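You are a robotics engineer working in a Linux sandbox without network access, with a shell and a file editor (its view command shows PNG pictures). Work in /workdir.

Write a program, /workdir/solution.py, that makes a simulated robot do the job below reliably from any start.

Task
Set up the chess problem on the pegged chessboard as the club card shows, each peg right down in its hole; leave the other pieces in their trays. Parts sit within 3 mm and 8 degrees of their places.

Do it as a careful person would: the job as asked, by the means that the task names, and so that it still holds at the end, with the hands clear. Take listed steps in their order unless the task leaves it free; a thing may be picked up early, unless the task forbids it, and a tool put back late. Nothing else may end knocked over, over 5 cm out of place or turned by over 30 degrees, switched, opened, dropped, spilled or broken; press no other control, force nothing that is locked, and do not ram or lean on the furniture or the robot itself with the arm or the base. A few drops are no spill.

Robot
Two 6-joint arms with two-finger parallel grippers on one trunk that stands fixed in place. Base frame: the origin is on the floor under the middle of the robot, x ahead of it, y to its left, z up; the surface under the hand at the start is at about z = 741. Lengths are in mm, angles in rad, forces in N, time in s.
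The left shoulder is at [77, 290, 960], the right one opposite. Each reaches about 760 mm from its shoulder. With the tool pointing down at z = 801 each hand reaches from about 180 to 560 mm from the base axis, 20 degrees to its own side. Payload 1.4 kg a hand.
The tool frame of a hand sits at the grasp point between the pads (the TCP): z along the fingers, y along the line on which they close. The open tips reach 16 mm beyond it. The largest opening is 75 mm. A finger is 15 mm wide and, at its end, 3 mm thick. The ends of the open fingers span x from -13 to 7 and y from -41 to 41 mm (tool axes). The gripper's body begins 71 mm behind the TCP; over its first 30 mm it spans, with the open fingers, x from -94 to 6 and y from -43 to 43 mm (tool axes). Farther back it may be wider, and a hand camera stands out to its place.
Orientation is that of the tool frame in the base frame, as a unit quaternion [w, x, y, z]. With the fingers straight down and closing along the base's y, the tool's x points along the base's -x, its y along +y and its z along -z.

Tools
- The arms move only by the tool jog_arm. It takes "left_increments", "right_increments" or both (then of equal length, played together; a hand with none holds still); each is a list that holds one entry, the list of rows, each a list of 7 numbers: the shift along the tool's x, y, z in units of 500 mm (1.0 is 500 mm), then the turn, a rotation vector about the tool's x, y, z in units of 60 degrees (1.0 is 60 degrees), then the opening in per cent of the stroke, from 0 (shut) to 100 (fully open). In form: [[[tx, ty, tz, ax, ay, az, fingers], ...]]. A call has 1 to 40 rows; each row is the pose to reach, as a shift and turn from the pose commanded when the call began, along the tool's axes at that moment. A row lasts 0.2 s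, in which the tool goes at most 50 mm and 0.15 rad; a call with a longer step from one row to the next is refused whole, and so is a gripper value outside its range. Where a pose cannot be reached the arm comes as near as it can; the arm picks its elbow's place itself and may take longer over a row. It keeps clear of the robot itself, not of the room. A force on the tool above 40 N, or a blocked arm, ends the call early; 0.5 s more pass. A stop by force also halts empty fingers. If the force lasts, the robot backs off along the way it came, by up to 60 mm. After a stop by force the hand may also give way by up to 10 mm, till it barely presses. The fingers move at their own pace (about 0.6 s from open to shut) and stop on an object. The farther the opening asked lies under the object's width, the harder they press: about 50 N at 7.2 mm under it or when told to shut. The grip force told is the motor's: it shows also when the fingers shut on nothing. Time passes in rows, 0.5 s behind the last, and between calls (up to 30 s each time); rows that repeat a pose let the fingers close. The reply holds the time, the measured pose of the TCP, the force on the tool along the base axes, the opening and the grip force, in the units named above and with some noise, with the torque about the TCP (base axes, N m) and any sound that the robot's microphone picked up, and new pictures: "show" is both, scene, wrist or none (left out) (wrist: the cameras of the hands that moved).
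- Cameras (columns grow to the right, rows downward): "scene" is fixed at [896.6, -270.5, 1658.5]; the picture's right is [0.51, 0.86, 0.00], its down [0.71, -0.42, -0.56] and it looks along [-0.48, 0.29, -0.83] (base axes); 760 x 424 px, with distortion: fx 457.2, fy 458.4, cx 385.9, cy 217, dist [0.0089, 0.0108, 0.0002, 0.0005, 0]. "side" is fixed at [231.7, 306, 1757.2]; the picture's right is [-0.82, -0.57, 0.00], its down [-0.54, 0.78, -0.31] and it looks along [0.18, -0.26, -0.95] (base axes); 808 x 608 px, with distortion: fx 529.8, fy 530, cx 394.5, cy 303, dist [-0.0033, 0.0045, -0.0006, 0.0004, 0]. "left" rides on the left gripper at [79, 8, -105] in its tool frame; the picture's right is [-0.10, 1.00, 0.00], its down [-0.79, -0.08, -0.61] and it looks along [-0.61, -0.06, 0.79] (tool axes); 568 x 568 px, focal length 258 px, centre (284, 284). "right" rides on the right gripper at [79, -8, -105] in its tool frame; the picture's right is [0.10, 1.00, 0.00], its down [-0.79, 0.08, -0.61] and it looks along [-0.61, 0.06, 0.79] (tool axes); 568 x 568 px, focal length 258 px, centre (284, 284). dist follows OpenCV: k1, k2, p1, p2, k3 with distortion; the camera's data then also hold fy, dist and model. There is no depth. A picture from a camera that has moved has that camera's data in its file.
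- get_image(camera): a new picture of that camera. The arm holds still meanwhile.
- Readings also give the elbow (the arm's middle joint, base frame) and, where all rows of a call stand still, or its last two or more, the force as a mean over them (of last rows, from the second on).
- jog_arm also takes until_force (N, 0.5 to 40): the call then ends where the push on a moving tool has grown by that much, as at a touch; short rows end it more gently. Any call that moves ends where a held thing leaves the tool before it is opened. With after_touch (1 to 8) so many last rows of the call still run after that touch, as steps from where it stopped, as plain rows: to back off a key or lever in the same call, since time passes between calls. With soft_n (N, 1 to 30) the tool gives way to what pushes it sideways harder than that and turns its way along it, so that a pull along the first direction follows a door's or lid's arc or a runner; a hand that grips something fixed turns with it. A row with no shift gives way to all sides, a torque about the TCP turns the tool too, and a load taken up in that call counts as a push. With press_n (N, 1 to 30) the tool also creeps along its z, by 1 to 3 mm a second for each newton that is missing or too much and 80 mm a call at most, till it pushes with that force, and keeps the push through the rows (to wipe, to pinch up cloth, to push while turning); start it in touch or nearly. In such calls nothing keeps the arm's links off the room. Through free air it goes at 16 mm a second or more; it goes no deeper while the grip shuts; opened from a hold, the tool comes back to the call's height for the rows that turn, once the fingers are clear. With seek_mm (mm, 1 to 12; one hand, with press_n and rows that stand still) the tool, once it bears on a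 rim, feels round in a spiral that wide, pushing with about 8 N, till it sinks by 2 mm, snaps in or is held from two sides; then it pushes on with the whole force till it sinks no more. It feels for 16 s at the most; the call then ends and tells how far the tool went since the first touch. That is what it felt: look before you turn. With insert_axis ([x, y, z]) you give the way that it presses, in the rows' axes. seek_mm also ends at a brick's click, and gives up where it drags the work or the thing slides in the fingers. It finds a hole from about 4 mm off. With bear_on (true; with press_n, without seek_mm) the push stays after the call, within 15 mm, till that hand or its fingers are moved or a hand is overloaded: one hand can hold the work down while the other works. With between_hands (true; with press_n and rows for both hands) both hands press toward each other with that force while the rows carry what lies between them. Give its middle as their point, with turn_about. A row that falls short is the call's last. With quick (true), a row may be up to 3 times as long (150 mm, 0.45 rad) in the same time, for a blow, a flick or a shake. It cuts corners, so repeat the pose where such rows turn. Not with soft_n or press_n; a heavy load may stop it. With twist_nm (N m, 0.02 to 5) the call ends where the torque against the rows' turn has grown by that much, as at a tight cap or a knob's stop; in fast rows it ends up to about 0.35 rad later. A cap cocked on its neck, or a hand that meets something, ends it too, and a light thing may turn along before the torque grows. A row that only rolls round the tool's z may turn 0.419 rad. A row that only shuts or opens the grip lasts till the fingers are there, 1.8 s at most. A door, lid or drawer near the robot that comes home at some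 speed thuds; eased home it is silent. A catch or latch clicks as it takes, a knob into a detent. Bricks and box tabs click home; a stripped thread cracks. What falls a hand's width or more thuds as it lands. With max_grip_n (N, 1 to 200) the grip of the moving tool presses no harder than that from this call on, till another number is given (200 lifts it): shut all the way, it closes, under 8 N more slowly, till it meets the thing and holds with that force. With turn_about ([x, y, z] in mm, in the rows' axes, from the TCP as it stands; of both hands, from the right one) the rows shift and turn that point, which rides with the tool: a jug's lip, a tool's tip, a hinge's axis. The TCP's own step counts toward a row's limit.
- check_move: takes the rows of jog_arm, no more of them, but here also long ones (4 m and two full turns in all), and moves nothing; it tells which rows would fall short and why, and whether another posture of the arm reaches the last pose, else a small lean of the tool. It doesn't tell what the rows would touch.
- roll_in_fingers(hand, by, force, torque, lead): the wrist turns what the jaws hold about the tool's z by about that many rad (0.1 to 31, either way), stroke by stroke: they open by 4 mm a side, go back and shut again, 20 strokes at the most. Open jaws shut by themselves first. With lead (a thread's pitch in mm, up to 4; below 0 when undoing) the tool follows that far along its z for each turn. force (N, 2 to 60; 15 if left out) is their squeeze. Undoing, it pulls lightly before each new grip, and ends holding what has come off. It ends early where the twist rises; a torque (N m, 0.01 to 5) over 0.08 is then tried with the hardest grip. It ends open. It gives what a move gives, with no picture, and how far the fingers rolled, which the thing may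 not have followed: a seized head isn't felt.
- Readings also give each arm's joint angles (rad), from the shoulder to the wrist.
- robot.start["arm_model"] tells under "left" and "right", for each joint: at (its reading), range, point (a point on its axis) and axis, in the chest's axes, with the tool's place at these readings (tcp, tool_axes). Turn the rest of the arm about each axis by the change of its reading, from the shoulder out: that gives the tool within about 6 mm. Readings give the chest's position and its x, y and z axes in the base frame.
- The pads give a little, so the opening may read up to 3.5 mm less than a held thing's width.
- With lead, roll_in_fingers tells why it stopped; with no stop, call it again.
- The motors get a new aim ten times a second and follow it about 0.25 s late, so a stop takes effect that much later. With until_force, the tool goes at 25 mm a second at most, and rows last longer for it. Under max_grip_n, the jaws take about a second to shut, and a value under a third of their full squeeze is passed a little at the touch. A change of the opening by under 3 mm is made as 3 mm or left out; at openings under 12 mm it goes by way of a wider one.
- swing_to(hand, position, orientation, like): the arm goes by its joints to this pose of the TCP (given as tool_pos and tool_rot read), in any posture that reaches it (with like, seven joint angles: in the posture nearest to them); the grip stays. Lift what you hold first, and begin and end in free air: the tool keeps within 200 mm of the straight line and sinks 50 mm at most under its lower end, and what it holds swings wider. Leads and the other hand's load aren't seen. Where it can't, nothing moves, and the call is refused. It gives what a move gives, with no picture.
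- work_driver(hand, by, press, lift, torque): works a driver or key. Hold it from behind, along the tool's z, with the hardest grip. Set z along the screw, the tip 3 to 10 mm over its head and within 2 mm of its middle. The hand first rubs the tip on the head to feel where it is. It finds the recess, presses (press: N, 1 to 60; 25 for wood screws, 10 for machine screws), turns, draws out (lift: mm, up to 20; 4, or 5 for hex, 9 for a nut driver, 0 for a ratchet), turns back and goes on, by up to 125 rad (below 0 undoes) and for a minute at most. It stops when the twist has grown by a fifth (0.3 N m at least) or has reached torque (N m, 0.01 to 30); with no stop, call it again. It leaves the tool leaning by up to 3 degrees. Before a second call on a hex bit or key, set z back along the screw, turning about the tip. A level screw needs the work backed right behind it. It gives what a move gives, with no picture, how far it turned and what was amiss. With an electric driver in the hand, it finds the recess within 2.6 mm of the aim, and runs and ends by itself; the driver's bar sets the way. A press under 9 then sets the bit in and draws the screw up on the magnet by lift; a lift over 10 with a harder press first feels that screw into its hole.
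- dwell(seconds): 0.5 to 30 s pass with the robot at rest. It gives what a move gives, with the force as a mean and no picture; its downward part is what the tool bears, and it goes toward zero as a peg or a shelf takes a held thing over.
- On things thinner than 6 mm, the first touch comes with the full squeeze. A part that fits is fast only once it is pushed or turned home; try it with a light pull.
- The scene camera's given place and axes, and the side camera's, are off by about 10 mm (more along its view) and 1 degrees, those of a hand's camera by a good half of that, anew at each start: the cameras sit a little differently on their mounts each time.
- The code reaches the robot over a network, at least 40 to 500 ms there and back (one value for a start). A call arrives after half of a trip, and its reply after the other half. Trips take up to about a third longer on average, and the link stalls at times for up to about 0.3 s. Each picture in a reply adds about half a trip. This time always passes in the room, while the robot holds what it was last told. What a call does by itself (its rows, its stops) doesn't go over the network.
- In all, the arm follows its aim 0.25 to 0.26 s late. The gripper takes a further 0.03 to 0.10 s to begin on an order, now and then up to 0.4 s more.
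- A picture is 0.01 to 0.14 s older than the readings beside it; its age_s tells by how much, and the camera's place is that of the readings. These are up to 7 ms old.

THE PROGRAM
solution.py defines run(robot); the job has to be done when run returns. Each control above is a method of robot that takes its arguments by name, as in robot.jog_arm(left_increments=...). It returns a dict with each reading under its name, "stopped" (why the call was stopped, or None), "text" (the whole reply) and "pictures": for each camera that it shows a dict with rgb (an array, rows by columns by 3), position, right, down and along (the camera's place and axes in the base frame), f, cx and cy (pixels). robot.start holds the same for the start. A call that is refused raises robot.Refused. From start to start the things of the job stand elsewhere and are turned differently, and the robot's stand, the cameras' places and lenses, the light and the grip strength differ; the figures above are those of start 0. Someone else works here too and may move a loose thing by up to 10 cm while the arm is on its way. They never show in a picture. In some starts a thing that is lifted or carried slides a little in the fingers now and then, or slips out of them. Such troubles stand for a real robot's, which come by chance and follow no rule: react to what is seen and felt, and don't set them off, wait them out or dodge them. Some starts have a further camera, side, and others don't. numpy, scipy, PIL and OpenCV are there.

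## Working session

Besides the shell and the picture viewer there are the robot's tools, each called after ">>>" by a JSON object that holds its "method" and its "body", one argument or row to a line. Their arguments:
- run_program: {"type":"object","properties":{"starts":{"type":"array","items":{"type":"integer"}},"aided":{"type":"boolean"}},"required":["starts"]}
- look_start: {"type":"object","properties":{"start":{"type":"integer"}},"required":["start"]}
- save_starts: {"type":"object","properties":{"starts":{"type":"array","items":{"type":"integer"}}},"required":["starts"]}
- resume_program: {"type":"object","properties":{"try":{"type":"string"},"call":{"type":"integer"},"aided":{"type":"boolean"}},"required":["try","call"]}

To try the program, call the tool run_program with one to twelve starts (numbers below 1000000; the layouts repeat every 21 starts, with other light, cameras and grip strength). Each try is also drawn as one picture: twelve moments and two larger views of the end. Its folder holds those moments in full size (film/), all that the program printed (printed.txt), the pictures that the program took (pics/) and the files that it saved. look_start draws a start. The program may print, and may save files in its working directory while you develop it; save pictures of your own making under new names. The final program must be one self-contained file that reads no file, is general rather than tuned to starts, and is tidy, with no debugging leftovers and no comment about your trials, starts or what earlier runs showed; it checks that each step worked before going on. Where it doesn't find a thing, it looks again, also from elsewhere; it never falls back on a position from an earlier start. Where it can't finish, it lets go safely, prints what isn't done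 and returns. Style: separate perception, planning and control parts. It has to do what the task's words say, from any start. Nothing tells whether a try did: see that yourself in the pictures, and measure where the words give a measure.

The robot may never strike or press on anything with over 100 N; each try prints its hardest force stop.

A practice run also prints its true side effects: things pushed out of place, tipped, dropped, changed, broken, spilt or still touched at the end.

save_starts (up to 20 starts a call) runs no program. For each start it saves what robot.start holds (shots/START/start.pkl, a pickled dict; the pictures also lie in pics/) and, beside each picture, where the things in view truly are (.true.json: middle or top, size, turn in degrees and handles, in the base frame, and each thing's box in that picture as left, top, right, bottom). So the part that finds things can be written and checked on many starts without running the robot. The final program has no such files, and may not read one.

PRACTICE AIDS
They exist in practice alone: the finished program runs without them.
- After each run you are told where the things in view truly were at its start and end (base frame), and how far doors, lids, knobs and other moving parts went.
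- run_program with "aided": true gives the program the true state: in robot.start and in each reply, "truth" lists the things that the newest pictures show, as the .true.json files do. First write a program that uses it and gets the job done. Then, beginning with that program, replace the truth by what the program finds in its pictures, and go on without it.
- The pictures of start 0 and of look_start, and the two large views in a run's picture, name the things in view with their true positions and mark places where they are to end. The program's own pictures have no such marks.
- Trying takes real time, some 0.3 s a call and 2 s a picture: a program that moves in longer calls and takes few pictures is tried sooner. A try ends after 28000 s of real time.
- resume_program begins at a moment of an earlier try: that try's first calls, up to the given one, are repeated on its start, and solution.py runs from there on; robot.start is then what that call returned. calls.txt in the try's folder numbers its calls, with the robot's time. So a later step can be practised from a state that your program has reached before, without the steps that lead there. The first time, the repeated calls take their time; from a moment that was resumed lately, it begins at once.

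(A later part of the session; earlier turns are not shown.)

```bash
cd /workdir && wc -l src/*.py && cat build.sh && cat dev/n.sh && cat dev/trace.py && cat dev/hook.py
```

```text
   185 src/a_geometry.py
   128 src/b_things.py
   250 src/c_camera.py
   296 src/d_furniture.py
   363 src/e_pieces.py
    98 src/f_card.py
   144 src/g_scene.py
   135 src/h_clearance.py
    91 src/i_paths.py
   337 src/j_grasps.py
    92 src/k_arm.py
   145 src/l_crew.py
   219 src/m_handling.py
   167 src/n_job.py
  2650 total
#!/bin/bash
# build.sh [extra dev files]
cd /workdir
python - "$@" <<'P'
import glob,sys
s='\n\n\n'.join(open(f).read().strip('\n') for f in sorted(glob.glob('src/[a-z]_*.py')))+'\n'
for f in sys.argv[1:]: s+=open('dev/'+f+'.py').read()+'\n'
open('solution.py','w').write(s);compile(s,'solution.py','exec');print(len(s.splitlines()),'lines')
P
#!/bin/bash
# n.sh run first last : notes between calls
awk -v a=$2 -v b=$3 '{n=substr($1,2,length($1)-2)+0; if(n>=a&&n<=b)print}' /workdir/runs/$1/notes.txt | sed 's/  */ /g; s/\[ /[/g; s/ \]/]/g; s/| truth//' | cut -c1-${4:-230}
PROBLEM={'g1':('white','king'),'d5':('white','queen'),'h6':('white','knight'),'g2':('white','pawn'),'h8':('black','king'),'e8':('black','rook'),'g7':('black','pawn'),'h7':('black','pawn')}
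CUR={};STAT=[]
def _wrap(cls,name,before=None,after=None):
    f=getattr(cls,name)
    def g(s,*a,**k):
        if before:before(s,*a,**k)
        r=f(s,*a,**k)
        try:
            if after:after(s,r,*a,**k)
        except Exception:note('DEV ERROR',_tb.format_exc()[-300:])
        return r
    setattr(cls,name,g)
def _tr(p):
    ts=[t for k,t in TRUTH.items() if k.startswith(f'{p.colour} pegged {p.shape.kind}')]
    if not ts or 'pegged chessboard' not in TRUTH:return ''
    S=CUR['job'].scene;t=min(ts,key=lambda t:norm(to_world(S,t['centre'])-p.middle))
    return f"| truth d{p.middle-to_world(S,t['centre'])} tilt {t['tilt']} @{t['call']}"
def _pd(p): return f"{p} {p.middle} tilt {angle_between(p.axis,UP)/DEG:.0f} head {bearing(p.axis)/DEG:.0f} {_tr(p)}"
def _td(T): return f"{T[:3,3]} tilt {-np.arcsin(T[2,0])/DEG:.0f} head {bearing(-T[:3,0])/DEG:.0f} roll {np.arcsin(T[2,1])/DEG:.0f}"
def _tag(t):
    def f(s,*a,**k):TAG[0]=t
    return f
def _loc0(s,v,lm):CUR['T']=v.tool
def _loc(s,r,v,lm):
    d=twist_between(CUR['T'],v.tool)
    if not r or norm(d[:3])>5:note('   locate',v.hand[0],TAG[0],r,d*[1,1,1,57,57,57])
_wrap(Eye,'locate',_loc0,_loc)
def _fol(s,r,piece,pivot,axes,spreads):
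    record('fit',views=[v.n for v in s.free],piece=(*piece.name,r[0].frame),prior=piece.frame,pivot=pivot,axes=axes,spreads=spreads,agree=r[1],others=[(*p.name,p.frame) for p in s.scene.pieces]);CUR.setdefault('ag',[]).append(f'{r[1]:.2f}')
_wrap(Tracker,'follow',None,_fol)
def _ag():return '/'.join(CUR.pop('ag',[]))
_wrap(Handler,'_aim_at_piece',_tag('aim'),lambda s,r,*a:note('  aim',_ag(),'shift',r[:3,3]-(s.piece.frame@s.hold.tool)[:3,3],'togo',r[:3,3]-s.arm.tool[:3,3],'lead',s.arm.command[:3,3]-s.arm.reading[:3,3]))
def _m0(s,*a,**k):CUR['g']=s.grip
def _m(s,r,*a,**k):
    g=CUR['g'];h=s.hold.height;note('  held',_ag(),'open',s.arm.opening,'pivot',s.grip.at(h),'gamma %.0f out %.0f'%(np.arctan2(-s.grip.axis[0],-s.grip.axis[2])/DEG,s.grip.axis[1]/DEG),'dtip',s.grip.at(0)-g.at(0),'tilt %.0f'%(angle_between(s.held.axis,UP)/DEG),('tip %s'%(s.held.at(0)-CUR['hole'])) if TAG[0]=='set' else '',_tr(s.held))
_wrap(Handler,'_measure',_m0,_m)
def _si(s,hole):TAG[0]='set';CUR['hole']=hole
_wrap(Handler,'set_in',_si,lambda s,r,h:note('  seated',_ag(),_pd(s.piece)))
_wrap(Handler,'_come_over',None,lambda s,r,h:note('  over',_td(s.arm.tool)))
_wrap(Handler,'_enter',None,lambda s,r,h:r or (note('  ENTER FAILED'),STAT.append('miss')))
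_wrap(Handler,'_stand_up',lambda s,h:note('  stand up'))
_wrap(Handler,'lay_down',_tag('lay'),lambda s,r,st:note('  laid',_pd(s.piece)))
_wrap(Handler,'recover',lambda s,*a:note('  RECOVER',_ag(),_sys.exc_info()[1]))
_wrap(Crew,'examine',_tag('examine'));_wrap(Crew,'survey',_tag('survey'))
_wrap(Crew,'find_furniture',_tag('over'),lambda s,r,n:record('scene',board=s.scene.board.frame,trays=[t.frame for t in s.scene.trays]))
def _cr(s,r,c):
    F={q:s._figure(np.mean(p,0)) for q,p in s.patches.items() if p};note('card',len(F),r==PROBLEM,'%.2f'%min([f[1] for f in F.values()]+[9]))
    if r and r!=PROBLEM:STAT.append('WRONG CARD')
_wrap(Card,'read',None,_cr);_wrap(Crew,'read_card',_tag('card'))
_wrap(Scene,'lose',lambda s,p:note('  LOSE',TAG[0],_pd(p)))
def _s0(s,views,spots,*a,**k):
    CUR['known']=list(s.pieces)
    if s.lost:record('search',views=[v.n for v in views],spots=spots,pieces=[(*p.name,p.frame) for p in s.pieces],lost=[(*p.name,p.frame) for p in s.lost])
_wrap(Scene,'search',_s0,lambda s,r,*a,**k:[note('  found',_pd(p)) for p in s.pieces if p not in CUR['known']])
def _h0(s,router,plan):
    p=router.piece;T=p.frame@plan.hold.tool;k='S' if isinstance(plan,Shove) else 'H' if plan.stop.upright else 'T';STAT.append(k)
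    note(' PLAN',k,_pd(p),f'risk {plan.risk:.1f}',plan.hold.hand,'s',plan.hold.height,f'open {plan.hold.opening:.0f}',_td(T),f'skew {np.arcsin(T[:3,1]@p.axis)/DEG:.0f}','pad',into(T,p.at(plan.hold.height)),'to',plan.stroke if k=='S' else plan.stop.middle)
_wrap(Job,'_handle',_h0)
import sys as _sys
def _a0(s,sq):
    note('ADVANCE',sq,s.steps[sq],f'cpu {_time.process_time()-CUR["t0"]:.0f}');flush_views()
    if s.steps[sq]==0:STAT.append(sq+':')
    snapshot(s.crew,str(_N[0]),problem=s.scene.problem,failed=s.scene.failed_poses,steps=dict(s.steps),lost=[(*p.name,p.frame) for p in s.scene.lost])
    if STAT.count('!')>=LIMIT:raise RuntimeError('too many setbacks')
_wrap(Job,'_advance',_a0)
def _sb(s,msg):Exception.__init__(s,msg);note('SETBACK',msg);STAT.append('!')
Setback.__init__=_sb
_wrap(Job,'__init__',lambda s,r:CUR.update(job=s))
LIMIT=8;RESUME=None
_wrap(Crew,'inspect_board',_tag('inspect'),lambda s,r:(note('inspected',_ag()),STAT.append('inspect')))
_wrap(Job,'take_stock',lambda s:(note('STOCK',s.crew.surprises),STAT.append('stock')))
_run=run
def run(robot):
    robot=Proxy(robot);CUR['t0']=_time.process_time();del STAT[:]
    try:
        if RESUME:
            job=CUR['job']=Job.__new__(Job);job.crew,x=restore(robot,RESUME);job.crew.surprises=0;job.scene=job.crew.scene;job.scene.problem=x['problem'];job.scene.failed_poses=x.get('failed',[]);job.steps=x['steps'];job.scene.lost=[Piece(a,SHAPES[k],f) for a,k,f in x['lost']]
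            print(job.work(),job.open_squares());job.clear_hands()
        else:_run(robot)
    except Exception: print(_tb.format_exc()[-150:]);note(_tb.format_exc())
    print(*STAT,f'cpu {_time.process_time()-CUR["t0"]:.0f}');flush_views();record('truth',truth=TRUTH)


# ---- development hooks ----
import pickle as _pk, time as _time, traceback as _tb
np.set_printoptions(precision=1, suppress=True, linewidth=200)
_LOG = None; _TXT = None; TRUTH = {}; _N = [0]; _PENDING = []
def note(*a):
    print(f'[{_N[0]}]', *a, file=_TXT, flush=True)
def record(kind, **d):
    _pk.dump(dict(kind=kind, call=_N[0], **d), _LOG); _LOG.flush()
def flush_views():
    while _PENDING:
        v = _PENDING.pop(0)
        record('view', n=v.n, rgb=v.rgb, f=v.focal, hand=v.hand, reading=v.reading, opening=v.opening, tool=v.tool, mount=v.mount,
               located=v.located, tag=v.tag, truth=v.truth, mask=np.packbits(v.unmasked>0) if 'unmasked' in vars(v) else None)
class Proxy:
    def __init__(s, robot):
        global _LOG, _TXT
        _LOG = open('log.pk', 'wb'); _TXT = open('notes.txt', 'w'); _N[0] = 0; TRUTH.clear(); del _PENDING[:]
        s.r = robot; s.start = robot.start; s.Refused = robot.Refused; s.seen(robot.start); s.last = robot.start
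    def seen(s, r):
        for t in r.get('truth') or []:
            k = t['name']
            if k == 'black pegged pawn':
                both = [u for u in r['truth'] if u['name'] == k]
                ks = [k + '0', k + '1']
                d = [norm(np.subtract(TRUTH[x]['centre'], t['centre'])) if x in TRUTH else 15 for x in ks]
                k = ks[[u is t for u in both].index(True)] if len(both) == 2 else ks[int(np.argmin(d))]
            TRUTH[k] = dict(t, call=_N[0])
    def __getattr__(s, name):
        def call(**kw):
            if len(_PENDING) > 12: flush_views()
            r = getattr(s.r, name)(**kw); _N[0] += 1; s.seen(r); s.last = r
            record('call', name=name, kw=kw, reply={k: v for k, v in r.items() if k != 'pictures'})
            return r
        return call
TAG = ['']
_look = Arm.look
def _look2(s):
    v = _look(s); v.n = _N[0]; v.tag = TAG[0]; v.truth = s.robot.last.get('truth'); _PENDING.append(v); return v
Arm.look = _look2
def true_frame(t):
    return pose(about(UP, t['yaw'] * DEG), [*t['centre'][:2], t['foot_top_z'][0]])
def to_world(scene, centre):
    "truth point -> my world, through the nearest landmark"
    names = [n for n in ('pegged chessboard', 'white chessmen tray', 'black chessmen tray') if n in TRUTH]
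    n = min(names, key=lambda n: norm(np.subtract(TRUTH[n]['centre'], centre)))
    F = scene.board.frame if 'board' in n else sorted(scene.trays, key=lambda t: t.frame[1, 3])['white' in n].frame
    return out_of(F @ inverse(true_frame(TRUTH[n])), centre)
def snapshot(c, name, **extra):
    flush_views(); S = c.scene
    st = dict(board=S.board.frame, trays=[t.frame for t in S.trays], pieces=[(p.colour, p.shape.kind, p.frame) for p in S.pieces], truth=dict(TRUTH), extra=extra, n=_N[0],
              arms={h: dict(command=a.command, aim=a.aim, reading=a.reading, opening=a.opening, mount=a.eye.mount, given=a.eye.given_mount,
                            err={k: v for k, v in vars(a.eye.errors).items()}) for h, a in c.arms.items()})
    _pk.dump(st, open(f'state_{name}.pk', 'wb'))
def restore(robot, path, cls=None):
    st = _pk.load(open('/workdir/runs/' + path + '.pk', 'rb')); cls = cls or Crew; c = cls.__new__(cls); S = c.scene = Scene()
    S.board = Board(st['board']); S.trays = [Tray(f) for f in st['trays']]; S.pieces = [Piece(a, SHAPES[k], f) for a, k, f in st['pieces']]
    TRUTH.update(st['truth']); c.arms = {}; _N[0] = st['n']
    for h, d in st['arms'].items():
        a = c.arms[h] = Arm.__new__(Arm); a.robot = robot; a.hand = h
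        a.command, a.aim, a.reading, a.opening = d['command'], d['aim'], d['reading'], d['opening']; a.force = np.zeros(3)
        e = a.eye = Eye.__new__(Eye); e.hand = h; e.mount = d['mount']; e.given_mount = d['given']; e.errors = ArmErrors(h); vars(e.errors).update(d['err'])
    record('scene', board=S.board.frame, trays=[t.frame for t in S.trays])
    return c, st['extra']
```

```bash
cd /workdir && cat src/n_job.py src/m_handling.py
```

```text
# ======================================================================================
# Control: the job.
# ======================================================================================

class Job:
    """Fills the card's squares, far ones first, and looks again after every setback."""

    MOST_STEPS = 12  # For one square.

    def __init__(self, robot):
        self.crew = Crew(robot)
        self.scene, self.steps = self.crew.scene, {}

    def _occupant(self, square):
        """The right piece if it sits on its square, else None."""
        hole = self.scene.board.hole(square)
        return next((piece for piece in self.scene.pieces
                     if piece.name == self.scene.problem[square] and piece.sits_in(hole)), None)

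    def open_squares(self):
        squares = [square for square in self.scene.problem if self._occupant(square) is None]
        return sorted(squares, key=lambda square: -self.scene.board.hole(square)[0])

    def _candidates(self, square):
        placed_well = [self._occupant(other) for other in self.scene.problem]
        return [piece for piece in self.scene.pieces if piece.name == self.scene.problem[square] and piece not in placed_well]

    def _router(self, piece, ignore=()):
        return Router(self.scene, [arm.eye for arm in self.crew.arms.values()], piece, ignore)

    def _search_for(self, square):
        """Looks for a piece for a square: where it was last seen, then all over the table."""
        for piece in [lost for lost in self.scene.lost if lost.name == self.scene.problem[square]]:
            self.crew.examine(piece, (-50, -15, 20, 55), 170)
        board = self.scene.board
        fronts = [pose(about(UP, -np.pi / 2), board.frame[:3, 3] + [-240, aside, 0]) for aside in (-200, 200)]
        for frame in [tray.frame for tray in self.scene.trays] + [board.frame] + fronts:
            if not self._candidates(square):
                self.crew.survey(frame, True, (50 - 5 * (self.steps[square] % 4)) * DEG)
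        if not self._candidates(square):
            self.steps[square] += self.MOST_STEPS // 3
            raise Setback(f"the {' '.join(self.scene.problem[square])} isn't found")

    def _handle(self, router, plan):
        """Carries out a route's next move, or a shove."""
        handler = Handler(self.crew, router.piece, plan.hold)
        try:
            if isinstance(plan, Shove):
                handler.shove(plan.stroke)
                return
            handler.pick()
            if plan.stop.upright:
                handler.set_in(plan.stop.at(PEG_LENGTH))
            else:
                handler.lay_down([plan.stop])
        except Setback:
            handler.recover(router.table_spots)
            raise

    def _make_way(self, router):
        """For a piece that is hard to take: moves a needed neighbour that is in the way to a spare
        hole, or shoves the piece. Tells if it did either."""
        piece = router.piece
        needed = [other for square in self.open_squares() for other in self._candidates(square) if other is not piece]
        for other in needed:
            if norm(other.middle - piece.middle) < 200 and self._router(piece, [other]).taking_risk + 1.2 < router.taking_risk:
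                its_router = self._router(other)
                route = its_router.route_to(its_router.spare_holes)
                if route.hold is not None:
                    self._handle(its_router, route)
                    return True
        shove = Shove() if piece.upright else plan_shove(router.rooms.values(), piece)
        if shove.risk + 0.6 < router.taking_risk:
            self._handle(router, shove)
            return True
        return False

    def _advance(self, square):
        """Takes a piece one move nearer to a square."""
        hole = self.scene.board.hole(square)
        self.steps[square] += 1
        if not self._candidates(square):
            self._search_for(square)
            return
        piece = min(self._candidates(square), key=lambda piece: norm(piece.middle - hole) - 150 * piece.upright - 2000 * min(piece.agreement, 0.68))
        if not self.scene.is_seated(piece):
            self.crew.examine(piece)
            if piece not in self.scene.pieces:
                return
        router = self._router(piece)
        if router.taking_risk < 1.6 or not self._make_way(router):
            route = router.route_to([standing_in(piece, hole)])
            if route.hold is None:
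                self.steps[square] += self.MOST_STEPS // 3
                raise Setback(f"there is no way for the {piece} to {square}")
            self._handle(router, route)

    def _persist(self, step, *choices):
        """Carries out a step with each of some choices in turn, till it works."""
        for choice in choices[:-1]:
            try:
                return step(choice)
            except Setback as setback:
                print(f"Looking again, as {setback}.")
        return step(choices[-1])

    def take_stock(self):
        """Finds board, trays and pieces. Pieces that were set on the board are taken to have gone with it."""
        seated = [replace(piece, frame=inverse(self.scene.board.frame) @ piece.frame)
                  for piece in self.scene.pieces + self.scene.lost if self.scene.is_seated(piece)]
        self._persist(self.crew.find_furniture, 4, 6, 8)
        self.scene.pieces = [replace(piece, frame=self.scene.board.frame @ piece.frame) for piece in seated]
        self.scene.problem = self.scene.problem or self.crew.read_card()
        if seated:
            self.crew.inspect_board()
        for tray in sorted(self.scene.trays, key=lambda tray: -tray.frame[1, 3]):
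            self._persist(partial(self.crew.survey, tray.frame, True), 40 * DEG, 30 * DEG)
        self.steps, self.crew.surprises = dict.fromkeys(self.scene.problem, 0), 0

    def work(self):
        """Works till a look over the board shows the job done, which it tells, or till it is stuck."""
        inspections = 0
        while self.crew.surprises < 3 and inspections < 4:
            squares = [square for square in self.open_squares() if self.steps[square] < self.MOST_STEPS]
            if self.open_squares() and not squares:
                break
            try:
                if squares:
                    self._advance(squares[0])
                else:
                    inspections += 1
                    self.crew.inspect_board()
                    if not self.open_squares():
                        return True
            except Setback as setback:
                print(f"Looking again, as {setback}.")
        return False

    def clear_hands(self):
        for hand in HANDS * 2:
            try:
                self.crew.park(hand)
            except Setback as setback:
                print(f"The {hand} hand isn't out of the way yet, as {setback}.")

    def undone(self):
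        """What is left to do, in words."""
        if self.scene.board is None or not self.scene.problem:
            return "the board, the trays or the card couldn't be made out"
        return ", ".join(f"no {' '.join(self.scene.problem[square])} is seen on {square}"
                         for square in self.open_squares()) or "the last look over the board"


def run(robot):
    job = Job(robot)
    for _ in range(3):
        try:
            job.take_stock()
            done = job.work()
        except Setback as setback:
            print(f"Starting over, as {setback}.")
            done = False
        job.clear_hands()
        if done:
            print("The problem is set up.")
            return
    print(f"Not done: {job.undone()}.")
# ======================================================================================
# Control: handling a piece.
# ======================================================================================

class Handler:
    """Handles one piece with one hand. At a hole, the other hand's camera helps."""

    FIRM_GRIP, LOOSE_GRIP = 24.0, 6.0

    def __init__(self, crew, piece, hold):
        self.crew, self.scene, self.piece, self.hold = crew, crew.scene, piece, hold
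        self.hand, self.arm = hold.hand, crew.arms[hold.hand]
        self.goal = piece.frame @ hold.tool  # The tool pose that is being worked toward.
        self.grip = None  # While the piece is held: the piece as it lies in the tool's frame.

    def _aim_at_piece(self, least_agreement=Tracker.GOOD_FIT):
        """Looks at the resting piece; returns the tool pose for the hold."""
        view = self.crew.look(self.hand, self.piece.middle)
        spot = self.piece.at(self.hold.height)
        seen, agreement = self.scene.sighted([view], self.piece, self.hold.height)
        if self.scene.lose_vanished([view], spot) or agreement < least_agreement:
            raise Setback(f"things round the {self.piece} aren't where they were")
        return shifted(self.piece.frame @ self.hold.tool, seen.at(self.hold.height) - spot + (self.arm.tool - view.tool)[:3, 3])

    def _reach(self):
        """Brings the hand down to the hold in stages, looking at each; returns the way back up."""
        goal = self.goal
        up = unit(UP - goal[:3, 1] * goal[2, 1])
        top = out_of(self.piece.frame, self.piece.shape.corners)[:, 2].max()
        clear = up * (top + 11 - out_of(goal, FINGERTIP * UP)[2])
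        self.crew.park(OTHER[self.hand])
        self.crew.travel(self.hand, shifted(goal, clear + 30 * up), self.hold.opening, 20.0)
        self.arm.glide(shifted(self._aim_at_piece(), clear))
        goal = self._aim_at_piece()
        self.arm.settle(goal[:3, 3] + clear - 3 * up, tolerance=(1.0, 1.0, 3.0))
        self.arm.nudge(goal[:3, 3] + up - self.arm.tool[:3, 3], 4.0)
        tolerance = np.array([1.2, 1.2, 2.0 if self.piece.upright else 0.9])
        for tries, leniency in ((3, [0.3, 0.3, 0.3]), (2, [0.8, 0.8, 1.6]), (2, [2.0, 2.0, 3.0])):
            self.arm.settle(goal[:3, 3], tolerance=tolerance, tries=tries)
            goal = self._aim_at_piece(0.8 * Tracker.GOOD_FIT)
            if norm((goal[:3, 3] - self.arm.tool[:3, 3]) / (tolerance + leniency)) < 1:
                return clear
        raise Setback(f"the fingers don't get down to the {self.piece}")

    def shove(self, stroke):
        clear = self._reach()
        end = self.arm.tool[:3, 3] + stroke
        self.arm.nudge(stroke, 2.0)
        self.arm.nudge(max((end - self.arm.tool[:3, 3]) @ unit(stroke), 0) * unit(stroke), 2.0)
        self.arm.rise(clear[2] + 20)
        height = self.hold.height
        seen, agreement = self.scene.sighted([self.crew.look(self.hand, end)], self.piece, height)
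        if agreement > Tracker.GOOD_FIT and norm(seen.at(height) - self.piece.at(height)) < 2.5:
            raise Setback(f"the shove hasn't moved the {self.piece}")

    def pick(self):
        self._reach()
        self.arm.set_fingers(0.0, max_grip_n=self.FIRM_GRIP)
        self.scene.pieces.remove(self.piece)
        grip = replace(self.piece, frame=inverse(self.hold.tool))
        turn = turn_of(aligning(grip.axis, grip.axis * [1, abs(grip.axis[1]) > 0.85, 1]))
        self.grip = grip.moved(np.r_[0, 0, 0, turn], grip.at(self.hold.height))
        self._check_fingers()
        self.arm.rise(16, 4.0)
        self.arm.rise(14, 7.0)
        self._measure([self.crew.look(self.hand, self.piece.middle)])

    @property
    def held(self):
        """The held piece, where it is now."""
        return replace(self.grip, frame=self.arm.tool @ self.grip.frame)

    def _check_fingers(self):
        if self.arm.opening < 4:
            raise Setback(f"the {self.piece} isn't in the fingers")

    def _measure(self, views, doubt=1.0):
        """Measures how the piece lies in the fingers; the first view is this hand's."""
        self._check_fingers()
        held, axes = self.held, views[0].tool[:3, :3]
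        off_middle, most = self.grip.at(self.hold.height)[1], 0.7 if held.shape.round else 3.0
        held.frame = shifted(held.frame, (np.clip(off_middle, -most, most) - off_middle) * axes[:, 1])
        seen, agreement = Tracker(self.scene, views, held).follow_held(held, held.at(self.hold.height), axes, doubt)
        if agreement < Tracker.GOOD_FIT:
            raise Setback(f"the {self.piece} isn't seen in the fingers")
        self.grip = replace(seen, frame=inverse(self.arm.tool) @ seen.frame)

    def _carry(self, tool):
        self.crew.travel(self.hand, tool, margin=16.0, load=placed(self.grip.frame, self.grip.shape.balls))
        self._check_fingers()

    def _let_go(self, opening):
        """Opens the fingers and takes them up, clear of the piece."""
        self.piece.frame, self.grip = self.held.frame, None
        self.scene.pieces.append(self.piece)
        self.arm.set_fingers(opening)
        self.arm.rise(42)

    def lay_down(self, stops):
        tool = plan_laying(self.crew.room(self.hand), self.grip, self.arm.opening, stops)
        if tool is None:
            raise Setback(f"there is no way to lay the {self.piece} down")
        self.goal = tool
        self._carry(shifted(tool, 45 * UP))
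        self.crew.look(self.hand, tool[:3, 3])
        self.arm.glide(shifted(tool, 3 * UP))
        self.arm.settle(tool[:3, 3], tolerance=(4.0, 4.0, 1.0), tries=3)
        self._let_go(self.arm.opening + 12)

    def _plan_entry(self, hole, near=None):
        plan = plan_entry(Room(self.scene, self.arm.eye), self.grip, self.hold.height, self.arm.opening, hole, near)
        if plan is None:
            raise Setback(f"the {self.piece} can't be set in as it is held")
        self.goal = plan[0]
        return plan

    def _watch(self, hole):
        """Measures the held piece with both cameras; returns where its peg's tip is from the hole."""
        self._measure([self.crew.look(hand, hole) for hand in (self.hand, OTHER[self.hand])], 0.6)
        return self.held.at(0.0) - hole

    def _come_over(self, hole):
        """Brings the peg over a hole and the other camera beside it; returns the opening to let go with."""
        entry, _ = self._plan_entry(hole)
        self._carry(shifted(entry, 32 * UP))
        self._measure([self.crew.look(self.hand, hole)])
        entry, _ = self._plan_entry(hole, entry)
        self.arm.glide(shifted(entry, 15 * UP))
        lookout = best_lookout(self.crew.room(OTHER[self.hand]), replace(self.grip, frame=entry @ self.grip.frame),
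                               (entry @ self.arm.eye.mount)[:3, 3], placed(entry, hand_balls(self.hand, self.arm.opening)))
        if lookout is None:
            raise Setback("the other camera has no sight of the hole")
        self.crew.travel(OTHER[self.hand], lookout)
        self._watch(hole)
        entry, opening = self._plan_entry(hole, entry)
        self.arm.glide(shifted(entry, 6 * UP), 4.0)
        return opening

    def _lower_tip(self, hole, depth):
        """Lowers the peg's tip to a depth in the hole, or till it is held up."""
        travel = self.held.at(0.0)[2] - hole[2] + depth + 9
        while travel > 1:
            miss = hole - depth * UP - self.held.at(0.0)
            if miss[2] > -0.7:
                break
            sink = min(max(-miss[2], 1.0), 4.5, travel)
            self.arm.nudge(0.5 * level(miss).clip(-1.5, 1.5) - sink * UP, 2.0)
            travel -= sink

    def _enter(self, hole):
        """Aims the peg, sets its tip into the hole, stands the piece up and lowers it; tells if it is in."""
        for tolerance in (0.8, 0.9, 1.1, 1.3):
            tip = self.held.at(0.0) - hole
            if tip[2] < 4 < norm(tip[:2]):
                self.arm.rise(7 - tip[2], 3.0)
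            self.arm.settle(hole + 2.5 * UP, self.grip.at(0.0), (0.5, 0.5, 1.6))
            if norm(self._watch(hole)[:2]) < tolerance:
                break
        for _ in range(3):
            lean = angle_between(self.held.axis, UP)
            self._lower_tip(hole, np.interp(lean / DEG, [5, 10, 25], [6.5, 5.0, 3.5]))
            tip = self._watch(hole)
            if tip[2] > -1.5 or norm(tip[:2]) > 3.0:
                return False
            if angle_between(self.held.axis, UP) < 5 * DEG:
                self._lower_tip(hole, PEG_LENGTH)
                return norm(self._watch(hole) + PEG_LENGTH * UP) < 4.5
            self._stand_up(hole)
        return False

    def _stand_up(self, hole):
        """With the peg's tip in the hole, leads the piece upright; it swings in the loosened grip."""
        self.arm.set_fingers(0.0, max_grip_n=self.LOOSE_GRIP)
        pivot, tip = self.grip.at(self.hold.height), hole - 3.5 * UP
        for axis in (unit(self.held.axis + UP), UP):
            self.arm.settle(tip + self.hold.height * axis, pivot, (1.5, 1.5, 2.0), 3)
        upright = into(self.arm.tool, tip)
        self.grip = self.grip.moved(np.r_[0, 0, 0, turn_of(aligning(self.grip.axis, pivot - upright))], pivot)

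    def set_in(self, hole):
        """Sets the held piece right down in a hole, lets go and checks that it sits there."""
        opening = self._come_over(hole)
        for _ in range(7):
            if self._enter(hole):
                break
            self.arm.rise(5 + max(hole[2] - self.held.at(0.0)[2], 0), 3.0)
            self._watch(hole)
        else:
            raise Setback(f"the peg of the {self.piece} doesn't go in")
        self._let_go(opening)
        if not self.scene.check_seat([self.crew.look(hand, hole) for hand in HANDS], self.piece, hole):
            raise Setback(f"the {self.piece} isn't seen sitting in its hole")

    def recover(self, stops):
        """After a setback: gets the hand clear and lays down what it still holds."""
        for _ in range(3):
            self.scene.failed_poses.append(self.goal)
            if self.grip is not None and self.arm.opening < 4:
                self.piece.frame, self.grip = self.held.frame, None
                self.scene.lose(self.piece)
            try:
                if self.arm.tool[2, 3] < TABLE + OVER_ANY_PIECE:
                    self.arm.rise(25)
                self.crew.park(OTHER[self.hand])
                if self.grip is not None:
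                    self.lay_down(stops)
                return
            except Setback as setback:
                print(f"Trying another way out, as {setback}.")
        if self.grip is not None:
            self._put_down_here()

    def _put_down_here(self):
        """Lowers the held piece to just above whatever is beneath it, and lets go."""
        drops = np.arange(0, 400, 2.0)
        balls = np.vstack([hand_balls(self.hand, self.arm.opening + 8), placed(self.grip.frame, self.grip.shape.balls)])
        gaps = self.crew.room(self.hand).gap(shifted(self.arm.tool, -np.outer(drops, UP)), balls)
        self.arm.nudge(-drops[np.argmax(gaps < 2)] * UP, 6.0)
        self._let_go(self.arm.opening + 8)
```

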